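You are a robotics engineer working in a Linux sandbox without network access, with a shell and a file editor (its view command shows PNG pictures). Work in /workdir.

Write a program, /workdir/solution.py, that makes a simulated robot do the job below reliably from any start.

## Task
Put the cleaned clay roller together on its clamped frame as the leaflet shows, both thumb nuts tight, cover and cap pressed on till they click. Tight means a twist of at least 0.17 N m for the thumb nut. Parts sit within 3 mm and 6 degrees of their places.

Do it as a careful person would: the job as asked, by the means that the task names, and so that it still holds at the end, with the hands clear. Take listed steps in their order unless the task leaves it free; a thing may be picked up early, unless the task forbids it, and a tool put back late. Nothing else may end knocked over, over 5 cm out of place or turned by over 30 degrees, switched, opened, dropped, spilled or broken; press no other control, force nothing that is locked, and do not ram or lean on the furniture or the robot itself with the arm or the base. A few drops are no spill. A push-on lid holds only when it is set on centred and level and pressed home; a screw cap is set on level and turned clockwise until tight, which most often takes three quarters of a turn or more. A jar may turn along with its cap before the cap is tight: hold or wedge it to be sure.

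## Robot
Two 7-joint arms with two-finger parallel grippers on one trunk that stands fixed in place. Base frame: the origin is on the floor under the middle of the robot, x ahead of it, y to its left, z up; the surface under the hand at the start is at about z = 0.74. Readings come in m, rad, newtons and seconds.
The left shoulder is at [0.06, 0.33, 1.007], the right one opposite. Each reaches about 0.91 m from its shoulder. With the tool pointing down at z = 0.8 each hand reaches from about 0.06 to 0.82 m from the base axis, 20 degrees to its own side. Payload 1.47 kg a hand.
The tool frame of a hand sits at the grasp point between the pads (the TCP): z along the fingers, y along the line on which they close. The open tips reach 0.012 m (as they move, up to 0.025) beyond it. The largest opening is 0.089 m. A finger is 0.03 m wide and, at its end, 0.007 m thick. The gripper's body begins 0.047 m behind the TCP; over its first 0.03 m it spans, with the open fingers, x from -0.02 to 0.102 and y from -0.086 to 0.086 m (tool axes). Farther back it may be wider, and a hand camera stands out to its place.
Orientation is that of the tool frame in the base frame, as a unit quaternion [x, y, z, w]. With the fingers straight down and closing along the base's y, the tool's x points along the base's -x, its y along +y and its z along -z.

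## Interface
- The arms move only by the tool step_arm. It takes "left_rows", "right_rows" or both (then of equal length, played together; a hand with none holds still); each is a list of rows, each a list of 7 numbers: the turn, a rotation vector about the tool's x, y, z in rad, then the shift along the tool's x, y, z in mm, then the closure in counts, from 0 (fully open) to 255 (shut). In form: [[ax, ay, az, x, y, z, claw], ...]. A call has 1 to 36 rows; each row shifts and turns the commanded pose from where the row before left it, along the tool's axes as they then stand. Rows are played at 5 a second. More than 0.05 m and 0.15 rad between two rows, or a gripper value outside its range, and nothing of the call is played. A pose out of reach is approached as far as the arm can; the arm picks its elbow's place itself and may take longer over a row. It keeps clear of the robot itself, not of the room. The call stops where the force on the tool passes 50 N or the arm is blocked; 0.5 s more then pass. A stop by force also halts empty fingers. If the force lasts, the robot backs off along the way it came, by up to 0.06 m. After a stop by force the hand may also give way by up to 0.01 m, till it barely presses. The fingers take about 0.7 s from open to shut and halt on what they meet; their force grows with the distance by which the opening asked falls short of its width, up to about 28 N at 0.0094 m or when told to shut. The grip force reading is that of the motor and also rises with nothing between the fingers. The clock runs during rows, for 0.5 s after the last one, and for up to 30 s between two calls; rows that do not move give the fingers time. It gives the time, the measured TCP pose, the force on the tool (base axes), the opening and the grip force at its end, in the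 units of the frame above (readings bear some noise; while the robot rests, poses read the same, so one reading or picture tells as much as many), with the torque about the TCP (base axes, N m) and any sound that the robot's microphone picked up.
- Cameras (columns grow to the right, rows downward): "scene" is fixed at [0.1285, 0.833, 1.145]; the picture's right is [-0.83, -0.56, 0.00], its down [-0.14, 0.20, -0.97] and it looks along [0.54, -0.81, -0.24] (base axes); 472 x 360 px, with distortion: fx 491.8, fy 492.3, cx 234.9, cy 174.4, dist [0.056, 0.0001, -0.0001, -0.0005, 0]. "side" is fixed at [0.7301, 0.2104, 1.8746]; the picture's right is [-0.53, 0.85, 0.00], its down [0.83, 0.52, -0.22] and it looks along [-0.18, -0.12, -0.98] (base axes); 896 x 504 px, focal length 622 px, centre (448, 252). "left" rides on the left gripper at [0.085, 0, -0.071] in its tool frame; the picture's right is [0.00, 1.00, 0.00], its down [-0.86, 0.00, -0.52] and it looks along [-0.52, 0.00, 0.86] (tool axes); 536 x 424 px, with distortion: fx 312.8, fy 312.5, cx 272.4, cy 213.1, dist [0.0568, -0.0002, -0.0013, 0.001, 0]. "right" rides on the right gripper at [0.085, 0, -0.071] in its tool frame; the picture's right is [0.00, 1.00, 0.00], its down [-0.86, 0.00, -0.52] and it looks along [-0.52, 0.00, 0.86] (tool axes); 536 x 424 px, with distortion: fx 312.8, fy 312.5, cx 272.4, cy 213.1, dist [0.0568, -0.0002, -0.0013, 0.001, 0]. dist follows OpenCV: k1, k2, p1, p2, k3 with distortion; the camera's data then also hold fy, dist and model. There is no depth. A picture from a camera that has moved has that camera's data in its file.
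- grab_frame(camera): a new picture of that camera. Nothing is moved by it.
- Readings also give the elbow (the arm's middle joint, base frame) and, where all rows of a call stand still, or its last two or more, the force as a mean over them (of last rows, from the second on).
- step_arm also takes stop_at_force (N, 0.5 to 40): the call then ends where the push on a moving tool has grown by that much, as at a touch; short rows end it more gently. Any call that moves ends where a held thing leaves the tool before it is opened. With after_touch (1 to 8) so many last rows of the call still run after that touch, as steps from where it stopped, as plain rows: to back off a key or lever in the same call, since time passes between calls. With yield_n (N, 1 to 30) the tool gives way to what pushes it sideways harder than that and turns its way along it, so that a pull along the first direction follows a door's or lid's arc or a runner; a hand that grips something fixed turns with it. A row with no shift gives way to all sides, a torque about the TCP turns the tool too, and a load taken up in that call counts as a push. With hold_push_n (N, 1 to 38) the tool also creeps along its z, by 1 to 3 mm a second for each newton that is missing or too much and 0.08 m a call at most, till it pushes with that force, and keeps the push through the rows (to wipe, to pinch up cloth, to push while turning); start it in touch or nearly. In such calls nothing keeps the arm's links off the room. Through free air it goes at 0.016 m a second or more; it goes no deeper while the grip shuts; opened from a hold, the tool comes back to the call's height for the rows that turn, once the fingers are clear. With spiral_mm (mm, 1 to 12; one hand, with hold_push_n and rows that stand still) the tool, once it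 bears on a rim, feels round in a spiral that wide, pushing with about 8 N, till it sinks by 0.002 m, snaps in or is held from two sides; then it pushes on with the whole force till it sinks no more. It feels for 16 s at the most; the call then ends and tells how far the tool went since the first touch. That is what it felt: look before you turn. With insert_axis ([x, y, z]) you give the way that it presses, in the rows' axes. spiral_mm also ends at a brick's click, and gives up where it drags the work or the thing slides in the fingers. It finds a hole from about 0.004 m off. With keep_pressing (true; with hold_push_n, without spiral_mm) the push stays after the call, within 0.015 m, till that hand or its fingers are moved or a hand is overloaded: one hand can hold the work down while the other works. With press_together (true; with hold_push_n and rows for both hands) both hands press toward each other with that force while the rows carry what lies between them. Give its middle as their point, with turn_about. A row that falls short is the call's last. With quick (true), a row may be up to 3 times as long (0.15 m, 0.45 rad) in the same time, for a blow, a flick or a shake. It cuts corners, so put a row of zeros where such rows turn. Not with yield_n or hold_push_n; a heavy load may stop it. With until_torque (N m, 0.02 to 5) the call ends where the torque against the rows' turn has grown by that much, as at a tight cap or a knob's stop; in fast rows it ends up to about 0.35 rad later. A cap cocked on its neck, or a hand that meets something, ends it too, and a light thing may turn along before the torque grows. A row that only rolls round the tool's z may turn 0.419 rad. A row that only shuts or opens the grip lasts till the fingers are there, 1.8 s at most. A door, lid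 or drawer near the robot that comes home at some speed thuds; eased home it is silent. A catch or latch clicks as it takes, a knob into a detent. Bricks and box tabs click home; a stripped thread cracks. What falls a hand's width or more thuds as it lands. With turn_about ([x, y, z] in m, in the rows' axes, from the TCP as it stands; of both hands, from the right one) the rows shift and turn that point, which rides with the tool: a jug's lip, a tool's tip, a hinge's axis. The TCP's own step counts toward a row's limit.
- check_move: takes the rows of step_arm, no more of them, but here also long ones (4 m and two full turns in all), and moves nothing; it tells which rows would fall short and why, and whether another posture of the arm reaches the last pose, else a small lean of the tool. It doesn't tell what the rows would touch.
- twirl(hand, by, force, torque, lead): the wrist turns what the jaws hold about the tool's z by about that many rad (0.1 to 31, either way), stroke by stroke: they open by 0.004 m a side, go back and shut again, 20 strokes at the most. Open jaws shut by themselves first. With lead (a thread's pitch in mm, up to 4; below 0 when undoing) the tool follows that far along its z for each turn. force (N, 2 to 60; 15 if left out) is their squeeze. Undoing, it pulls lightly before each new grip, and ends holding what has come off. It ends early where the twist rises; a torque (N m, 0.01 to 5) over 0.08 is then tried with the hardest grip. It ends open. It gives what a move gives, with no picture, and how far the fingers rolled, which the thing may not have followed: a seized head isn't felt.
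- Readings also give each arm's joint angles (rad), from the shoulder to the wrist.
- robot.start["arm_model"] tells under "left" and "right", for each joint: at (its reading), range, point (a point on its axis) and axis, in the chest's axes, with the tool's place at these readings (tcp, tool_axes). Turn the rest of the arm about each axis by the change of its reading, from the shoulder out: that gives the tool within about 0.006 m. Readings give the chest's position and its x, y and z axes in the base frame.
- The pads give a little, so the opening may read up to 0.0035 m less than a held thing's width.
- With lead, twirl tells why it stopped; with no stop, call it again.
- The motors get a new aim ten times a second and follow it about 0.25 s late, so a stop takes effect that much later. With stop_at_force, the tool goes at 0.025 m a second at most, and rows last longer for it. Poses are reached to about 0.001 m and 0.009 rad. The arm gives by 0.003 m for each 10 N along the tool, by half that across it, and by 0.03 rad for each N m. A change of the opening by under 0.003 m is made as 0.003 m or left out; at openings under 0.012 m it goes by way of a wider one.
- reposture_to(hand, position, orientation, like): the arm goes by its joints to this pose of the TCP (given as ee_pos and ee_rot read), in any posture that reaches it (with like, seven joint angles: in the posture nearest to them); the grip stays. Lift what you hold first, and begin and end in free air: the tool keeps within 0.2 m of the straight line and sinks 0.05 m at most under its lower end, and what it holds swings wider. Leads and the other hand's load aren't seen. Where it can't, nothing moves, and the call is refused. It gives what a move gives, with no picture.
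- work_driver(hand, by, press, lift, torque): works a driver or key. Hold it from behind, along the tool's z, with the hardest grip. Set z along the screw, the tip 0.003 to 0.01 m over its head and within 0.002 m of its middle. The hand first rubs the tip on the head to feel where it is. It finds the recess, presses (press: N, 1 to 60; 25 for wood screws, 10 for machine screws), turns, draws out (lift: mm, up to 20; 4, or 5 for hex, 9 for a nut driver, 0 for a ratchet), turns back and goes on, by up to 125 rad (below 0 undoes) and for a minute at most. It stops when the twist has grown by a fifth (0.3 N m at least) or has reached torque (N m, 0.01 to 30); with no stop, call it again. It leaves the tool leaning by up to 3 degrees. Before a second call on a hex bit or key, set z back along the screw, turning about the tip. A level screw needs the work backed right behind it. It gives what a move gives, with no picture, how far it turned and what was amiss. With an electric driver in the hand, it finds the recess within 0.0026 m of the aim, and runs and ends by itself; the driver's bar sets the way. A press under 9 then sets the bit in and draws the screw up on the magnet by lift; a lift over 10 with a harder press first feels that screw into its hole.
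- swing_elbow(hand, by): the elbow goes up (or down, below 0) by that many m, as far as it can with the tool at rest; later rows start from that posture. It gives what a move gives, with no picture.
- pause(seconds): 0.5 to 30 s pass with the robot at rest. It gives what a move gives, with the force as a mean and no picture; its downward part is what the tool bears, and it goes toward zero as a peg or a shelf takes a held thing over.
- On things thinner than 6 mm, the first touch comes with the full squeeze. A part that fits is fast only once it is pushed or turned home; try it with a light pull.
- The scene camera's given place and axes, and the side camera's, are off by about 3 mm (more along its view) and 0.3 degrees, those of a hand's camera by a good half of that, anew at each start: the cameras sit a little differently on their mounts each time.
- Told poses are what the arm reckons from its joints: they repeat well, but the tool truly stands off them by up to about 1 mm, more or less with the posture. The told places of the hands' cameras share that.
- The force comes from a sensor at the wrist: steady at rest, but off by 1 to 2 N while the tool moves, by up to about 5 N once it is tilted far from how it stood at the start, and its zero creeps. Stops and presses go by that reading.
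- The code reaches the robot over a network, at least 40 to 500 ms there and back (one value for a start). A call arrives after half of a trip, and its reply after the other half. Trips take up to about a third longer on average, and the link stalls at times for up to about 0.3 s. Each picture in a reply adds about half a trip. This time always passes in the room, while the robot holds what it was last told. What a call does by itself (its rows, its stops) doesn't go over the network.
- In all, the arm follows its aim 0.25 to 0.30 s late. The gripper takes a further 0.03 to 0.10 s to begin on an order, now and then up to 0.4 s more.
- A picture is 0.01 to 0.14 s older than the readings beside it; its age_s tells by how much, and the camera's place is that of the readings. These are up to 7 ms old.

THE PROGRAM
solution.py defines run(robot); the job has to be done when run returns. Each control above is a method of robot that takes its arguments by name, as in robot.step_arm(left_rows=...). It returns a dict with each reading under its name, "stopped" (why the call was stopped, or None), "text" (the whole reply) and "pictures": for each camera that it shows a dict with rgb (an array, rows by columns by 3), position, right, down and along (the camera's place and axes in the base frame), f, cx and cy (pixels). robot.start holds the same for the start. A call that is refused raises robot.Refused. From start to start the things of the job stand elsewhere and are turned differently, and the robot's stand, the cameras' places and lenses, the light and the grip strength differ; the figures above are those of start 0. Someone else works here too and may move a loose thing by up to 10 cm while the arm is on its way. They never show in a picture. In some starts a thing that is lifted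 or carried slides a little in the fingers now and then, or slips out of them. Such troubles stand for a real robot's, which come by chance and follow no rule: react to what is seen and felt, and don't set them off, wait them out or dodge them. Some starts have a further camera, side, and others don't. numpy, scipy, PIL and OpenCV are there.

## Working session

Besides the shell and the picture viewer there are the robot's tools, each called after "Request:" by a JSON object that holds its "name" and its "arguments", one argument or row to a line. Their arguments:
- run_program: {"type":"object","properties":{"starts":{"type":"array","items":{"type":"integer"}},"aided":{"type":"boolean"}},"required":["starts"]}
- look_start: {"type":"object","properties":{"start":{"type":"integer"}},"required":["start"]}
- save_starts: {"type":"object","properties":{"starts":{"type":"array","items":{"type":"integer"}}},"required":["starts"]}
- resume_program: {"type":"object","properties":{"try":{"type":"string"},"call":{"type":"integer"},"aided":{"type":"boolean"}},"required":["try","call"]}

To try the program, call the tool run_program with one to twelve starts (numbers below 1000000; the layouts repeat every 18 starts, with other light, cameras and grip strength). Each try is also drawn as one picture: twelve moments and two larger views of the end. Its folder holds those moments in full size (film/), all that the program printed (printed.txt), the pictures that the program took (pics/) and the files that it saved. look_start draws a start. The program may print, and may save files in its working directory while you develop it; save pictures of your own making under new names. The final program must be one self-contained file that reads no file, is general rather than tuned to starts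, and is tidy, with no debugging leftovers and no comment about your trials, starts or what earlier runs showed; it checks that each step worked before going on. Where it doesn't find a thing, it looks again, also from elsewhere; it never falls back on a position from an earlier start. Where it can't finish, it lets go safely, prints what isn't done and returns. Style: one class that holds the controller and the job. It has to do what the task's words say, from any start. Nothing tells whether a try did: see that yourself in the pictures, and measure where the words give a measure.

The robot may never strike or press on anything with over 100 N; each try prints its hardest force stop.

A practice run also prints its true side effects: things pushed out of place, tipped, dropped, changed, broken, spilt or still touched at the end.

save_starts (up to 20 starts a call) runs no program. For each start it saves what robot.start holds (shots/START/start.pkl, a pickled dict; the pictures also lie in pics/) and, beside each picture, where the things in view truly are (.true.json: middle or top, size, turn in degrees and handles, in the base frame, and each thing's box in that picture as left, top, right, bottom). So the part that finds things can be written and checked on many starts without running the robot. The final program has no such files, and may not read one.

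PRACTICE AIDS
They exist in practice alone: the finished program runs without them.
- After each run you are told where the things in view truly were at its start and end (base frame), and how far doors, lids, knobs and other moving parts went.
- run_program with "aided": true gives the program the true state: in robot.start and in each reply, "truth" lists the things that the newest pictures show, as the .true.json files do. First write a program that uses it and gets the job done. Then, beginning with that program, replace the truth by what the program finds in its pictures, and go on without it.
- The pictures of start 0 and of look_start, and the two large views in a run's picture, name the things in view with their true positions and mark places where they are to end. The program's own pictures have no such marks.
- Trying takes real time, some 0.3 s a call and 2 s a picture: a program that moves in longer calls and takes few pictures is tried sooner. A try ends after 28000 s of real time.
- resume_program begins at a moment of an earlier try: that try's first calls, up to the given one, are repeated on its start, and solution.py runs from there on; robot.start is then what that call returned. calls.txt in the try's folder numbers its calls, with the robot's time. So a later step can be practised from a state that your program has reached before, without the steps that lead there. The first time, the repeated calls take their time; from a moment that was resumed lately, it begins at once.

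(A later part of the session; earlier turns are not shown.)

View /tmp/mon.png

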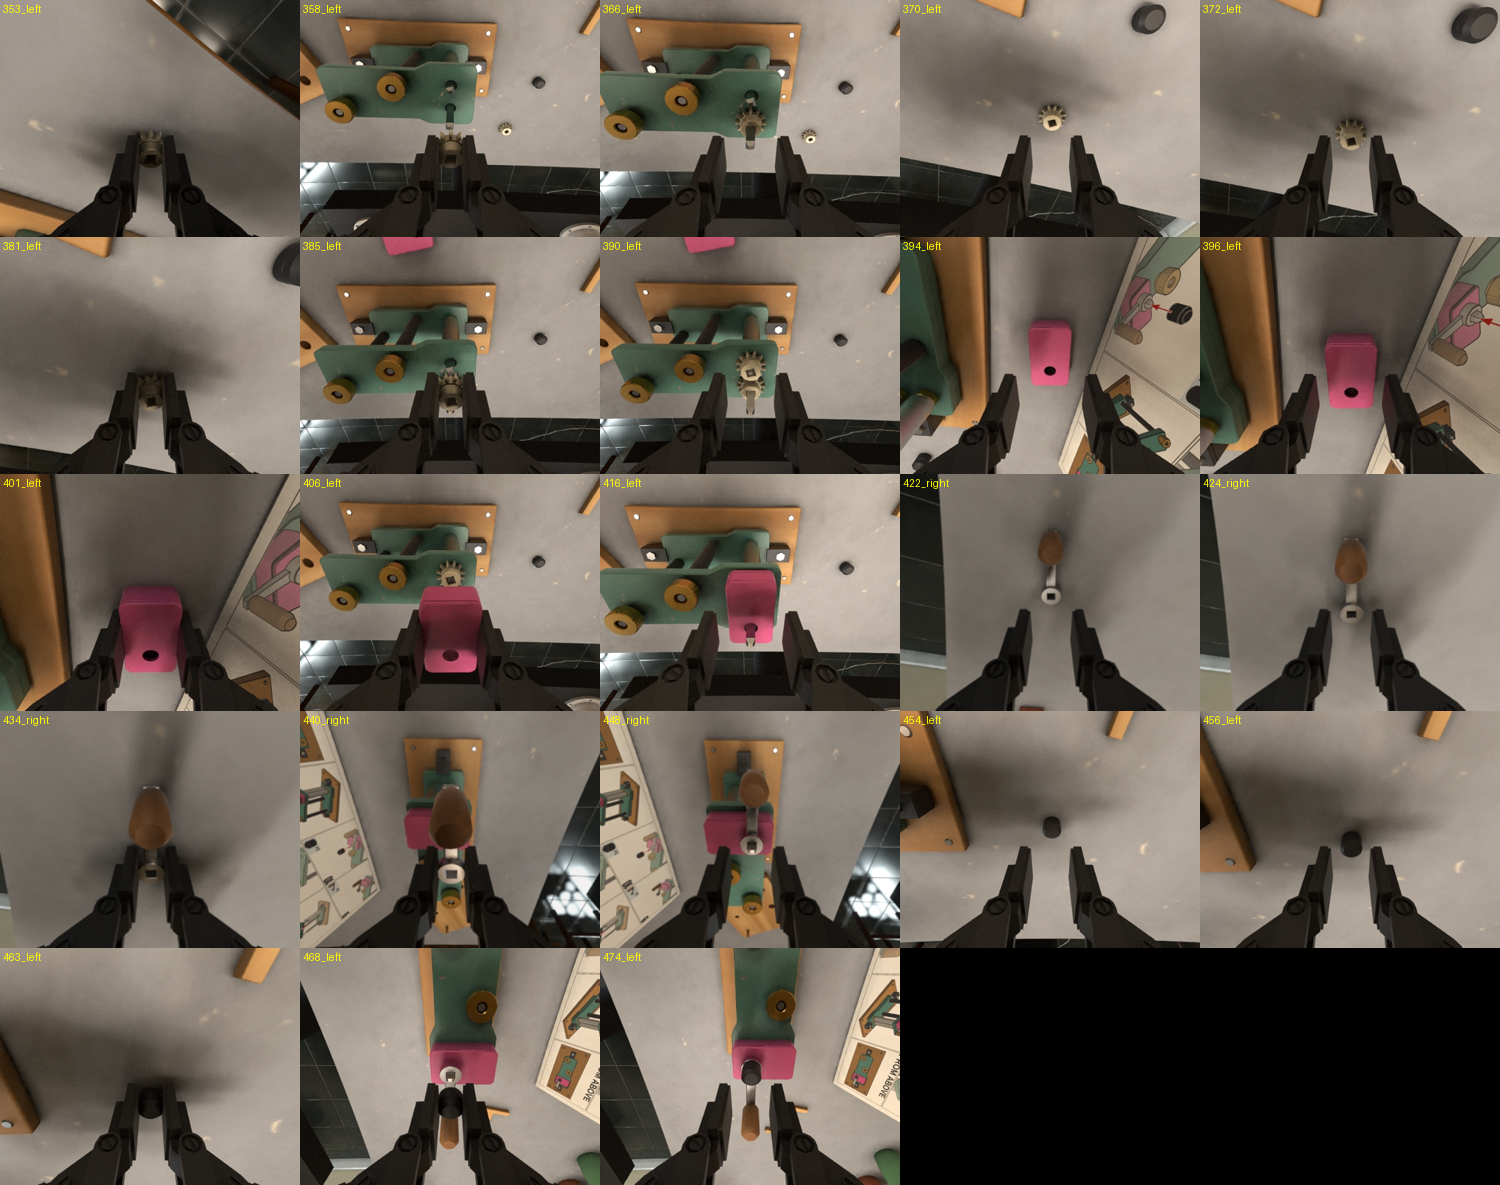

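```bash
cd /workdir; cat src/a_head.py src/m_move.py
```

```text
"""Assembles the clay roller on its clamped frame, in the order of the leaflet.

The hand cameras find each part by fitting a model of its edges to their pictures.
Grasps and paths are planned against these models and the arms' reach, and every
part is set in by feel and checked before the next one is fetched.

Lengths are in mm, angles in degrees unless named otherwise, poses are 4 x 4 matrices.
"""
import contextlib
import functools
import itertools
import re

import cv2
import numpy as np
from scipy.optimize import least_squares
from scipy.spatial.transform import Rotation

X, Y, Z = np.eye(3)


class Record:
    """A bundle of named values."""

    def __init__(self, **values):
        vars(self).update(values)


# ---------------------------------------------------------------- poses

def shift(x=0.0, y=0.0, z=0.0):
    pose = np.eye(4)
    pose[:3, 3] = x, y, z
    return pose


def turn(axis, degrees):
    pose = np.eye(4)
    pose[:3, :3] = cv2.Rodrigues(np.radians(degrees) * np.asarray(axis, float))[0]
    return pose


def inverse(pose):
    result = np.eye(4)
    result[:3, :3] = pose[:3, :3].T
    result[:3, 3] = -pose[:3, :3].T @ pose[:3, 3]
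    return result


def apply(pose, points):
    return np.asarray(points, float) @ pose[:3, :3].T + pose[:3, 3]


def unit(vectors):
    vectors = np.asarray(vectors, float)
    return vectors / np.maximum(np.linalg.norm(vectors, axis=-1, keepdims=True), 1e-12)


def nudged(pose, twist, centre):
    """The pose turned about centre by twist[3:] (degrees) and shifted by twist[:3]."""
    return shift(*(centre + twist[:3])) @ turn(twist[3:], 1) @ shift(*-centre) @ pose


def spin_between(a, b):
    """Rotation vector (rad, in the axes of a) that turns pose a into pose b."""
    return Rotation.from_matrix(a[:3, :3].T @ b[:3, :3]).as_rotvec()


def angle_between(a, b):
    return np.degrees(np.linalg.norm(spin_between(a, b)))


def distance(a, b):
    return np.linalg.norm(a[:3, 3] - b[:3, 3])


def apart(model, a, b):
    """How far the model's centre moves from one pose to the other."""
    return np.linalg.norm(apply(a, model.centre) - apply(b, model.centre))


def blend(a, b, share):
    pose = a @ turn(spin_between(a, b), np.degrees(share))
    pose[:3, 3] = a[:3, 3] + share * (b[:3, 3] - a[:3, 3])
    return pose


def heading(pose):
    return np.degrees(np.arctan2(pose[1, 0], pose[0, 0]))


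def lean(pose):
    return np.degrees(np.arccos(np.clip(pose[2, 2], -1, 1)))


def roll_of(pose):
    """How far a thing on its side has rolled about its z axis from where its x axis is level."""
    return np.degrees(np.arctan2(pose[2, 0], pose[2, 1])) if abs(pose[2, 2]) < 0.97 else 0.0


def wrapped(degrees, period=360):
    return (degrees + period / 2) % period - period / 2


def downward(yaw=0.0, pitch=0.0):
    """Tool axes with the fingers down, then pitched away from the camera and turned by yaw."""
    return turn(Z, yaw) @ turn(Y, 180 - pitch)


# ---------------------------------------------------------------- the robot at work

class Setback(Exception):
    """A step didn't work out as planned."""


class RollerAssembly:
    """Moves the two arms, keeps track of the things on the table, and does the job.

    A thing is 'lost' until a picture shows it, and then 'seen'. After a surprise it is 'doubtful' until
    a look from several sides makes its pose 'certain'. Then it is 'held', and in the end 'fixed'."""

    def __init__(self, robot):
        self.robot = robot
        self.readings, self.clicks = dict(robot.start), 0
        self.things = [Record(model=model, pose=None, state='lost', seats=[], decoys=[], fast=False, hunts=0)
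                       for model in (FRAME, BOARD, *(step.model for step in LEAFLET))]
        self.frame, self.board = self.things[:2]
        self.frames = {}  # the frame's pose as each arm sees it
        self.table, self.bare = np.ones(MAP_SHAPE, bool), np.zeros(MAP_SHAPE, bool)  # maps
        self.clutter = np.zeros((0, 3))  # points on things that have no model
        self.sockets = []  # the holes that the rollers stood in, in the axes of the parts board
        self.mishaps = []  # hands and poses of the tool that led to trouble in the present step
        self.claws = dict.fromkeys(HANDS, 0)
        self.loads = dict.fromkeys(HANDS)
        self.mounts = dict.fromkeys(HANDS, CAMERA_MOUNT)
        self.greys = dict.fromkeys(HANDS, np.array([0.0, 0.0, 5.0]))
        self.shoulders, self.wrist_senses, self.camera_offsets, self.rests = {}, {}, {}, {}
        for hand, side in zip(HANDS, (1, -1)):
            arm = robot.start['arm_model'][hand]
            self.shoulders[hand] = 1000 * np.add(robot.start['chest position'], arm['point'][1])
            self.wrist_senses[hand] = np.sign(np.dot(arm['axis'][6], arm['tool_axes'][2]))
            self.camera_offsets[hand] = (told_camera(robot.start['pictures'][hand])
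                                         - self.tool(hand) @ CAMERA_MOUNT)[:3, 3]
            self.rests[hand] = tool_at(self.shoulders[hand], np.array([430, side * 620, 1060]), -Z, 0)

    # ------------------------------------------------------------ readings and moves

    def call(self, control, **arguments):
        reply = getattr(self.robot, control)(**arguments)
        self.readings.update(reply)
        self.clicks += 'snap' in reply['text']
        return reply

    def tool(self, hand):
        pose = shift(*1000 * np.array(self.readings[hand + '_ee_pos']))
        pose[:3, :3] = Rotation.from_quat(self.readings[hand + '_ee_rot']).as_matrix()
        return pose

    def opening(self, hand):
        return 1000 * self.readings[hand + '_opening']

    def mishap(self, hand, tool, reason):
        """Notes a pose for later plans to keep away from, and gives the setback to raise."""
        self.mishaps.append((hand, tool))
        return Setback(reason)

    def play(self, hand, poses, **options):
        """Leads the tool through these poses; the reply tells whether it was stopped."""
        rows = rows_along([self.tool(hand), *poses], self.claws[hand])
        for first in range(0, len(rows), 36):
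            reply = self.call('step_arm', **{hand + '_rows': rows[first:first + 36]}, **options)
            if reply['stopped'] or 'out of reach' in reply['text']:
                break
        return reply

    def glide(self, hand, goal, stride=25.0, **options):
        return self.play(hand, straight(self.tool(hand), goal, stride) + [goal] * 2, **options)

    def settle(self, hand, goal, tolerance=0.45):
        """Goes to a pose nearby, as exactly as the joints allow."""
        for _ in range(4):
            error = inverse(goal) @ self.tool(hand)
            if np.linalg.norm(error[:3, 3] * (1, 1, 0.6)) < tolerance and angle_between(error, np.eye(4)) < 0.3:
                return
            if self.glide(hand, goal)['stopped']:
                raise self.mishap(hand, goal, 'the hand was stopped')
            tolerance += 0.1

    def rise(self, hand, by):
        return self.glide(hand, shift(z=by) @ self.tool(hand), stride=10)

    def lower(self, hand, height, force=7.0):
        """Goes slowly down to that height or to a touch, and gives the way that is left."""
        tool = self.tool(hand)
        self.glide(hand, shift(z=height - tool[2, 3]) @ tool, stride=5, stop_at_force=force)
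        return self.tool(hand)[2, 3] - height

    def push(self, hand, force, poses=None, **options):
        """Presses straight down with that force, standing still or going through these poses."""
        tool = self.tool(hand)
        return self.play(hand, poses or [tool] * 10, hold_push_n=force,
                         insert_axis=[*map(float, -tool[2, :3])], **options)

    def set_opening(self, hand, opening):
        self.claws[hand] = int(np.clip(round((OPEN - opening) / 0.35), 0, 255))
        return self.call('step_arm', **{hand + '_rows': [[0] * 6 + [self.claws[hand]]]})

    def ready_fingers(self, hand, opening):
        """Sets the opening of the empty hand, after rising as far as it takes to have room for that."""
        tool, cloud = self.tool(hand), self.obstacles(detail='coarse')
        lift = next((z for z in range(0, 200, 15) if hand_room(shift(z=z) @ tool, opening, cloud, 3) is not None), 0)
        if lift:
            self.rise(hand, lift)
        self.set_opening(hand, opening)

    def in_reach(self, hand, poses):
        """Asks the robot whether the arm can follow these poses from its present posture."""
        picked = np.unique(np.linspace(0, len(poses) - 1, 36).round().astype(int))
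        rows = rows_along([self.tool(hand), *(poses[k] for k in picked)], self.claws[hand])
        return 'fall short' not in self.robot.check_move(**{hand + '_rows': rows})['text']

    # ------------------------------------------------------------ paths

    def obstacles(self, *without, detail='cloud'):
        """Surface points of all that stands on the table. Hands come from above, so what overhangs fills all below."""
        points = [self.clutter]
        for model, pose in self.others(*without):
            points.append(apply(pose, getattr(model, detail)))
            if model in (PLATE, CRANK):
                points += [apply(pose, model.coarse) - drop * Z for drop in np.arange(12, pose[2, 3] - TABLE, 12)]
        points = np.concatenate(points)
        return points[points[:, 2] > TABLE + 1.5]

    def passable(self, hand, tool, cloud):
        """Whether the arm and its load have room to spare at this pose of the tool."""
        shoulder, load = self.shoulders[hand], self.loads[hand]
        if slack_of(shoulder, tool) < 4:
            return False
        if load:
            pose, model = tool @ inverse(load.grasp), load.model
            gaps = box_gaps(np.array([[model.low, model.high]]), apply(inverse(pose), cloud))
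            if gaps.min(initial=apply(pose, model.coarse)[:, 2].min() - TABLE) < 14:
                return False
        return hand_room(tool, self.opening(hand), cloud, 7.5) is not None and arm_room(shoulder, tool, cloud) > 12

    def routes(self, hand, goal):
        """Clear ways to the goal, the lowest first: straight up, across in a bow, and straight down."""
        shoulder, start = self.shoulders[hand], self.tool(hand)
        joint = self.wrist_senses[hand] * np.degrees(self.readings[hand + '_joint angles'][6])
        cloud = self.obstacles(detail='coarse')
        ends = [[lifted for lifted in (shift(z=z) @ pose for z in (0, 15, 35, 70, 110, 150, 190, 240, 300))
                 if self.passable(hand, lifted, cloud)] for pose in (start, goal)]
        choices = itertools.product(*ends, (0, 50, 110, 180), (0, 0.2, 0.4))
        for a, b, rise, draw in sorted(choices, key=lambda c: c[0][2, 3] + c[1][2, 3] + 1.5 * c[2] + 400 * c[3]):
            twists = joint + wrapped(wrist_of(shoulder, a)[1] - joint), wrist_of(shoulder, b)[1]

            def across(share):
                position = a[:3, 3] + share * (b[:3, 3] - a[:3, 3])
                position += np.sin(np.pi * share) * (rise * Z + draw * (shoulder - position) * (1, 1, 0))
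                axis = unit(a[:3, 2] + share * (b[:3, 2] - a[:3, 2]))
                return tool_at(shoulder, position, axis, np.interp(share, (0, 1), twists))

            count = int((distance(a, b) + 2 * rise + 900 * draw + 2 * abs(twists[1] - twists[0])) / 14) + 3
            shares = sorted(np.linspace(0, 1, count)[1:-1], key=lambda share: (share * 61.8) % 1)
            if all(self.passable(hand, across(share), cloud) for share in shares):
                yield ((straight(start, a) if distance(start, a) else []) + eased(across)
                       + (straight(b, goal) if distance(b, goal) else []))

    def travel(self, hand, goal, then=()):
        """Goes to the goal round the obstacles, in a posture that also reaches the poses after it."""
        other = HANDS[hand == 'left']
        if goal is not self.rests[hand] and not self.loads[other]:
            self.withdraw(other)
        for remedy in (None, self.raise_elbow, self.start_afresh):
            if remedy:
                remedy(hand)
            poses = next((poses for poses in itertools.islice(self.routes(hand, goal), 3)
                          if self.in_reach(hand, [*poses, *then])), None)
            if poses:
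                reply = self.play(hand, poses + [goal] * 2)
                if distance(self.tool(hand), goal) < 12 and not reply['stopped']:
                    return
                if 'out of reach' not in reply['text']:
                    raise self.mishap(hand, goal, 'the arm was stopped on its way')
        raise self.mishap(hand, goal, 'no way leads there')

    def withdraw(self, hand):
        if distance(self.tool(hand), self.rests[hand]) > 20:
            self.travel(hand, self.rests[hand])
            if abs(self.readings[hand + '_joint angles'][2]) > 0.7:
                self.start_afresh(hand)

    def raise_elbow(self, hand):
        with contextlib.suppress(self.robot.Refused):
            self.call('swing_elbow', hand=hand, by=0.2)

    def start_afresh(self, hand):
        """Takes the arm to its resting place and into a plain posture, far from its joints' ends."""
        rest = self.rests[hand]
        if distance(self.tool(hand), rest) > 20:
            poses = next(self.routes(hand, rest), [])
            while len(poses) > 1 and not self.in_reach(hand, poses):
                poses = poses[:int(0.8 * len(poses))]
            self.play(hand, poses or [self.tool(hand)])
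            self.glide(hand, shift(z=max(rest[2, 3] - self.tool(hand)[2, 3], 0)) @ self.tool(hand))
        with contextlib.suppress(self.robot.Refused):
            self.call('reposture_to', hand=hand, position=list(rest[:3, 3] / 1000),
                      orientation=list(Rotation.from_matrix(rest[:3, :3]).as_quat()),
                      like=[-0.65, 0.0, 0.0, 1.7, 0.0, 1.4, 0.0])
```

```bash
cd /workdir; cat src/o_plan.py src/d_hand.py
```

```text
    # ------------------------------------------------------------ planning

    def station(self, model, pose, cloud, step=None):
        """A place to take or put a part, or its seat in that step, with the cost of each hold (columns) for
        either hand. A cost is rough, and blind to the cloud, until it is worked out, which also settles the grasp."""
        ways, shoulders = holds(model), [self.shoulders[hand] for hand in HANDS]
        lift, openings = (step.entry + 20, ways.widths + SNUG) if step else (HOVER, ways.widths + SLACK)

        def arm_costs(tools):
            costs = np.array([np.maximum(strain(shoulder, tools), strain(shoulder, shift(z=lift) @ tools))
                              for shoulder in shoulders]) + tilt_cost(tools)
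            for hand, tool in self.mishaps:
                if np.hypot(*(tool - pose)[:2, 3]) < 90:
                    costs[HANDS.index(hand)] += EASY * np.exp(-2 * np.sum((tools - tool)[:, :3, :3] ** 2, (1, 2)))
            return costs

        def rough_costs():
            tools = pose @ ways.grasps
            costs = np.full((2, *tools.shape[:2]), np.inf)
            for opening in set(openings):
                chosen = ((openings == opening) & (ways.skews <= (step.skew if step else 360)))[:, None]
                chosen = chosen & (tilt_cost(tools) < np.inf)
                costs[:, chosen] = arm_costs(tools[chosen]) + crowding(table_room(tools[chosen], opening)) + 0.3
            return (costs + swing_cost(model, ways.levers[:, None], tools)).min(2) + ways.costs / 2

        def work_out(hold):
            tools, near = pose @ ways.grasps[hold], cropped(cloud, pose[:3, 3] - 330, pose[:3, 3] + 330)
            costs = arm_costs(tools) + swing_cost(model, ways.levers[hold], tools) + ways.costs[hold] / 2
            for tool, column in zip(tools, costs.T):
                gaps = hand_room(tool, openings[hold], near, 1.2) if column.min() < np.inf else None
                if gaps is None or hand_room(tool, ways.widths[hold], near, 0.8) is None:
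                    column += np.inf
                else:
                    column += [crowding(gaps) if arm_room(shoulder, tool, near) > 15 else np.inf
                               for shoulder in shoulders]
            station.costs[:, hold], station.grasps[hold] = costs.min(1), ways.grasps[hold, costs.argmin(1)]

        station = Record(pose=pose, costs=rough_costs(), grasps={}, work_out=work_out, toll=0, ahead=0)
        station.rest = station
        return station

    def free_spots(self, part):
        """A few roomy spots on the bare table, near the middle."""
        free = np.uint8(self.bare & (height_map(self.others(part)) < 1))
        room = MAP_CELL * cv2.distanceTransform(free, cv2.DIST_L2, 3) - part.model.radius
        points = map_points(0).reshape(-1, 3)[room.ravel() > 15]
        merits = np.minimum(room[room > 15], 70) - 0.15 * np.linalg.norm(points - MIDDLE, axis=1)
        spots = []
        while len(points) and len(spots) < 3:
            spots.append(points[np.argmax(merits)])
            far = np.linalg.norm(points - spots[-1], axis=1) > 130
            points, merits = points[far], merits[far]
        return spots

    def stopovers(self, part, cloud):
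        """Stations that leave the part no further from upright, in levels by their stance: on the bare table,
        and for a fallen roller in the holes of the parts board."""
        model, tilt, levels = part.model, lean(part.pose), {}
        roll = roll_of(part.pose) if model.symmetry == 90 else 0

        @functools.cache
        def station(spot, yaw, stance):
            return self.station(model, shift(*spot) @ turn(Z, yaw) @ resting(model, np.add(stance, (0, roll))), cloud)

        for spot, (toll, down, rest) in itertools.product(map(tuple, self.free_spots(part)), set_downs(model)):
            if down[0] < tilt + (-30 if toll else 25):
                for yaw in range(0, 360 if down[0] else model.symmetry or 1, 45):
                    stop = station(spot, yaw, down)
                    stop.rest, stop.toll = station(spot, yaw, rest), REGRASP + toll
                    levels.setdefault(rest[0], []).append(stop)
        if model in ROLLERS and tilt > 20:
            for socket, yaw in itertools.product(self.vacant(self.sockets, part), range(0, 90, 15)):
                levels.setdefault(0, []).append(self.station(model, socket @ turn(Z, yaw), cloud))
                levels[0][-1].toll = REGRASP
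        return [levels[key] for key in sorted(levels)]

    def plan(self, part, step, direct=True):
        """The first leg of the part's cheapest way to its seat, by stopovers if need be. None if there is no way."""
        model, cloud, pose = part.model, self.obstacles(part), self.frame.pose @ step.seat
        if model in ROLLERS and lean(part.pose) > 45:  # a fallen roller goes in as it has rolled
            pose = pose @ turn(Z, 15 * round(roll_of(part.pose) / 15) - heading(step.seat))
        start, seat = self.station(model, part.pose, cloud), self.station(model, pose, cloud, step)
        levels = [] if direct and best_leg(start, seat).cost < EASY else self.stopovers(part, cloud)
        while True:
            link(start, levels, seat, direct)
            if start.ahead == np.inf:
                return None
            route = [start]
            while route[-1] is not seat:
                route.append(route[-1].following)
            legs = [best_leg(stop.rest, stop.following) for stop in route[:-1]]
            if sum(leg.cost + stop.toll for leg, stop in zip(legs, route)) < start.ahead + 0.5:
                break
        side, hold, target = legs[0].side, legs[0].hold, route[1]
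        grasp = start.grasps[hold][side]
        return Record(hand=HANDS[side], width=holds(model).widths[hold], grasp=grasp, final=target is seat,
                      target=target.pose @ target.grasps[hold][side] @ inverse(grasp), rest=target.rest.pose)

    def fingertip(self, part, spot, ways):
        """The best hand and pose to set the shut fingers on that spot of a part, and the best of the
        (cost, shift) ways to move them from there."""
        cloud, options = self.obstacles(part), []
        cloud = cloud[np.linalg.norm(cloud[:, :2] - spot[:2], axis=1) < 330]
        for yaw, pitch in itertools.product(range(0, 360, 15), (0, 20, -20, 40, -40)):
            tool = shift(*spot) @ downward(yaw, pitch) @ shift(-11 * np.sign(pitch), 0, -tip_reach(0))
            for cost, way in ways:
                tools = [shift(*share * way) @ tool for share in (0, 0.5, 1)]
                gaps = [hand_room(pose, 0, cloud, 1.5) for pose in tools]
                if all(gap is not None for gap in gaps):
                    cost += abs(pitch) / 20 + crowding(np.min(gaps, 0))
                    options += [(cost + max(strain(shoulder, pose) for pose in (*tools, shift(z=30) @ tool)),
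                                 hand, tool, way)
                                for hand, shoulder in self.shoulders.items() if arm_room(shoulder, tool, cloud) > 15]
        cost, *best = min(options, key=lambda option: option[0], default=[np.inf])
        if cost == np.inf:
            raise self.give_up_on(part, 'it is out of reach')
        return best

    def ways_out(self, part):
        """A few (cost, shift) ways to slide a part to where it has more room."""
        points = apply(part.pose, part.model.coarse)
        cloud = self.obstacles(part, detail='coarse')
        cloud = cropped(cloud, points.min(0) + (-110, -110, 4), points.max(0) + 110)
        ways = []
        for way in 35 * np.c_[ring(12), np.zeros(12)]:
            gaps = [np.linalg.norm(points[:, None, :2] + share * way[:2] - cloud[:, :2], axis=2).min(initial=70)
                    for share in (0, 0.3, 0.6, 1)]
            inward = unit((MIDDLE - points.mean(0)) * (1, 1, 0)) @ way
            ways.append((2 * max(min(gaps[0], 6) - min(gaps), 0) - gaps[-1] / 5 - inward / 35, way))
        return sorted(ways, key=lambda pair: pair[0])[:3]

    def gets_walled_in(self, part, step):
        """Whether the part will be hard to reach once the steps before its own are done."""
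        clouds = [self.obstacles(part), *(apply(self.frame.pose @ earlier.seat, earlier.model.cloud)
                                          for earlier in LEAFLET[:LEAFLET.index(step)])]
        now, later = (self.station(part.model, part.pose, cloud) for cloud in (clouds[0], np.concatenate(clouds)))
        return best_leg(later, later).cost > best_leg(now, now).cost + 2 * EASY


# ---------------------------------------------------------------- the hand

OPEN = 88.8
SLACK, SNUG = 9.0, 5.0  # the fingers open this much wider than the part, or at least that much
HOVER = 55.0  # the hand stops this far above a grasp to look
EASY, REGRASP = 7.0, 4.0  # the cost of a grasp that needs no second thought, and of setting a part down again
CAMERA_MOUNT = shift(85.0, 0, -70.5) @ turn(Y, -31.13) @ turn(Z, 90)
HAND_GROUPS = (slice(0, 4), 1.0), (slice(4, 10), 2.0), (slice(10, None), 2.5)  # boxes, and the room they need
SIGHT = unit((-0.29, 0, 0.957))  # a line of sight, in tool axes, that passes well clear of the fingers


def tip_reach(opening):
    """How far the fingertips stand beyond the TCP; their linkage swings on a circle."""
    return np.sqrt(55.0 ** 2 - (opening / 2 - 8.9) ** 2) - 30.0


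def hand_boxes(opening):
    """Boxes (low corner, high corner) in tool axes that enclose the hand; the pads come first."""
    w, tip = opening / 2, tip_reach(opening)
    finger = [((-16, w, tip - 40), (16, w + 7, tip)),
              ((-9, w + 7, tip - 42), (9, w + 13, tip - 10)),
              ((-15, min(w + 3, 16), -50), (15, w + 20, tip - 40)),
              ((-8, w + 20, tip - 60), (8, w + 34, tip - 46)),
              ((-8, w + 20, tip - 100), (8, min(w + 53, 88), tip - 58))]
    boxes = []
    for (x0, y0, z0), (x1, y1, z1) in finger:
        boxes += [((x0, y0, z0), (x1, y1, z1)), ((x0, -y1, z0), (x1, -y0, z1))]
    boxes += [((-25, -55, -80), (34, 55, -46)), ((-32, -55, -120), (36, 55, -80)),
              ((-38, -55, -180), (38, 55, -120)), ((-59, -18, -121), (-30, 18, -79)),
              ((36, -6, -128), (76, 6, -94)), ((73, -16, -102), (113, 16, -64))]
    return np.array(boxes, float)


def cropped(points, low, high):
    for axis in (2, 0, 1):
        points = points.compress((points[:, axis] > low[axis]) & (points[:, axis] < high[axis]), 0)
    return points


def box_gaps(boxes, points):
    """Signed distance from each box (rows) to each point (columns)."""
    x, y, z = (np.maximum(boxes[:, :1, k] - points[:, k], points[:, k] - boxes[:, 1:, k]) for k in range(3))
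    outside = np.sqrt(np.maximum(x, 0) ** 2 + np.maximum(y, 0) ** 2 + np.maximum(z, 0) ** 2)
    return outside + np.minimum(np.maximum(np.maximum(x, y), z), 0)


def table_room(tools, opening):
    """Gaps (8 at most) from the fingers, their links and the hand's body to the table, each by its scale."""
    boxes, up = hand_boxes(opening), tools[..., 2, :3]
    gaps = tools[..., 2, 3:] - (TABLE - 1) + up @ boxes.mean(1).T - np.abs(up) @ np.ptp(boxes, axis=1).T / 2
    return np.stack([gaps[..., group].min(-1, initial=8 * scale) / scale for group, scale in HAND_GROUPS], -1)


def hand_room(tool, opening, cloud, least):
    """The same gaps, to the table or the cloud; None if one is under the least."""
    boxes, gaps = hand_boxes(opening), table_room(tool, opening)
    middles, halves = apply(tool, boxes.mean(1)), np.ptp(boxes, axis=1) @ np.abs(tool[:3, :3]).T / 2
    for index, (group, scale) in enumerate(HAND_GROUPS):
        if gaps.min() >= least:
            near = cropped(cloud, (middles - halves)[group].min(0) - 8 * scale,
                           (middles + halves)[group].max(0) + 8 * scale)
            near = cropped(apply(inverse(tool), near), boxes[group, 0].min(0) - 8 * scale,
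                           boxes[group, 1].max(0) + 8 * scale)
            gaps[index] = box_gaps(boxes[group], near).min(initial=gaps[index] * scale) / scale
    return gaps if gaps.min() >= least else None


def crowding(gaps):
    """A cost that rises as the hand's gaps narrow."""
    return np.sum(np.where(gaps < 1.2, np.inf, 4 / np.maximum(gaps, 1.2) - 0.5), -1)


def fills(model, grasp, opening):
    """Whether the part, held in this way, is as wide between the pads as they are apart."""
    tip = tip_reach(opening)
    between = cropped(apply(inverse(grasp), model.cloud), (-15, -45, tip - 38), (15, 45, tip - 1))
    return -2.5 < 2 * np.abs(between[:, 1]).max(initial=0) - opening < 4.5


def behind_boxes(boxes, eye, points):
    """Which points a box hides from the eye."""
    rays = points - eye
    spans = (boxes[:, :, None] - eye) / np.where(np.abs(rays) < 1e-9, 1e-9, rays)
    enter, leave = spans.min(1).max(2), spans.max(1).min(2)
    return ((enter < leave) & (enter > 0) & (enter < 1)).any(0)


@functools.cache
def holds(model):
    """The ways to hold this part: their widths, costs, skews and levers (from the pads to the centre of gravity),
    and for each the tool's poses (in the part's axes) that its symmetry makes alike.
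    A hold far from the part's axis is wholly skew, since a push would tip the part."""
    period, found = model.symmetry or 15, []
    alike = np.array([turn(Z, spin) for spin in range(0, 360, period)])
    for rank, stretch in enumerate(model.bands):
        spine = np.linspace((*stretch.at, stretch.bottom), (*stretch.at, stretch.top), 30)
        tip, length, boxes = tip_reach(stretch.width), stretch.top - stretch.bottom, hand_boxes(stretch.width + 4)
        axes = np.array([shift(*spine.mean(0)) @ turn(Z, spin) for spin in stretch.spins or range(0, period, 15)])
        for pitch, aside, depth in itertools.product(range(-165, 181, 15), (0, -5, 5, -10, 10),
                                                     (0, 1.25, 2.5, 4, 6, 9, 12)):
            grasps = axes @ downward(0, pitch) @ shift(-aside, 0, depth - tip)
            x, _, z = apply(inverse(grasps[0]), spine).T
            touch = np.clip((tip - z - 0.5) / 2.5, 0, 1) * np.clip((15 - np.abs(x)) / 3, 0, 1)
            contact = length * touch.mean()
            if contact > 2.5:
                cost = rank + (aside / 10) ** 2 + 2.5 * max(min(length - 1.75, 14) / contact - 1, 0) + 0.02 * depth
                skew = abs(pitch) + abs(aside) / 10 if abs(stretch.at[0]) < 10 else 180
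                lever = model.balance - np.average(spine, 0, touch)
                clear = [box_gaps(boxes, apply(inverse(grasp), model.cloud)).min() > 1.2
                         for grasp in grasps[:None if period == 360 else 1]]
                found += [(stretch.width, cost, skew, lever @ grasp[:3, :3], alike @ grasp)
                          for grasp in grasps[np.resize(clear, len(grasps))]]
    return Record(**dict(zip(('widths', 'costs', 'skews', 'levers', 'grasps'), map(np.array, zip(*found)))))


def swing_cost(model, levers, tools):
    """With the tool at these poses, a cost that rises as the part's weight would swing it by these levers."""
    return (model.weight * np.cross(levers, tools[..., 2, :3])[..., 1] / 35) ** 4


def tilt_cost(tools):
    """A cost that rises as the fingers leave the vertical, or close along a slope."""
    slope, tilt = np.abs(tools[..., 2, 1]), np.degrees(np.arccos(np.clip(-tools[..., 2, 2], -1, 1)))
    return np.where((tilt < 66) & (slope < 0.35), 0.25 * (tilt / 15) ** 1.5 + 20 * slope ** 2, np.inf)


def best_leg(source, target):
    """The cheapest hand and hold to take a part from one station to another."""
    while True:
        costs = source.costs + target.costs
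        side, hold = np.unravel_index(np.argmin(costs), costs.shape)
        rough = [station for station in (target, source) if hold not in station.grasps]
        if not rough or costs[side, hold] == np.inf:
            return Record(cost=costs[side, hold], side=side, hold=hold)
        rough[0].work_out(hold)


def link(start, levels, seat, direct):
    """Gives the start and each stopover the station to go on to, on a lower level, and the cost of the way ahead."""
    targets, options = [seat], [seat.costs]
    for level in (*levels, [start]):
        if start in level and not direct:
            options[0] = seat.costs + np.inf
        least, choice = np.min(options, 0), np.argmin(options, 0)
        for stop in level:
            costs = stop.rest.costs + least
            stop.following, stop.ahead = targets[choice.flat[np.argmin(costs)]], costs.min()
        targets += level
        options += [stop.costs + stop.ahead + stop.toll for stop in level]


# ---------------------------------------------------------------- the arm

HANDS = 'left', 'right'
MIDDLE = np.array([430.0, 0, 0])  # of both arms' reach
ARM_LENGTH, WRIST_BACK, WRIST_ASIDE = 649.0, 247.0, 76.0


def wrist_of(shoulder, tools):
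    """The wrist's centre, and the twist of its last joint (0 with the camera facing away)."""
    axes = tools[..., :3, :3]
    flange = tools[..., :3, 3] - WRIST_BACK * axes[..., 2]
    away = unit(np.einsum('...i,...ij', flange - shoulder, axes) * (1, 1, 0))
    return (flange - WRIST_ASIDE * np.einsum('...ij,...j', axes, away),
            -np.degrees(np.arctan2(away[..., 1], away[..., 0])))


def tool_at(shoulder, position, axis, twist):
    """The tool's pose at this position, pointing along axis, with that twist of the wrist."""
    across = unit(np.cross(axis, position - shoulder))
    pose = shift(*position)
    pose[:3, :3] = np.c_[np.cross(across, axis), across, axis]
    return pose @ turn(Z, twist)


def slack_of(shoulder, tools):
    """How much farther the arm could stretch."""
    return ARM_LENGTH - np.linalg.norm(wrist_of(shoulder, tools)[0] - shoulder, axis=-1)


def strain(shoulder, tools):
    """A cost that rises toward the limits of the arm's reach and of its wrist."""
    slack, twist = slack_of(shoulder, tools), np.abs(wrist_of(shoulder, tools)[1])
    excess = np.maximum([45 - slack, 4 * (18 - slack), slack - 430, twist - 130], 0)
    return np.where((slack > 6) & (slack < 500) & (twist < 166), np.sum((excess / 25) ** 2, 0), np.inf)


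def arm_room(shoulder, tool, cloud):
    """The gap between the cloud and the wrist or the forearm, taken at its lowest."""
    wrist = wrist_of(shoulder, tool)[0]
    spine = np.r_[np.linspace(tool[:3, 3] - 190 * tool[:3, 2], tool[:3, 3] - WRIST_BACK * tool[:3, 2], 2),
                  np.linspace(wrist, (wrist + shoulder) / 2, 7)]
    high = cloud[cloud[:, 2] > spine[:, 2].min() - 80]
    return np.linalg.norm(high - spine[:, None], axis=2).min(initial=spine[:, 2].min() - TABLE) - 55


def eased(path, stride=45.0):
    """Poses along path(0 to 1), one for each row, starting and ending gently."""
    fine = [path(share) for share in np.linspace(0, 1, 13)]
    effort = 12 * max(max(distance(a, b) / stride, angle_between(a, b) / 7.5) for a, b in zip(fine, fine[1:]))
    return [path(s * s * (3 - 2 * s)) for s in np.linspace(0, 1, int(1.5 * effort) + 3)[1:]]


def straight(start, goal, stride=45.0):
    return eased(lambda share: blend(start, goal, share), stride)


def rows_along(poses, claw):
    return [[*map(float, spin_between(a, b)), *map(float, apply(inverse(a), b[:3, 3])), claw]
            for a, b in zip(poses, poses[1:])]
```

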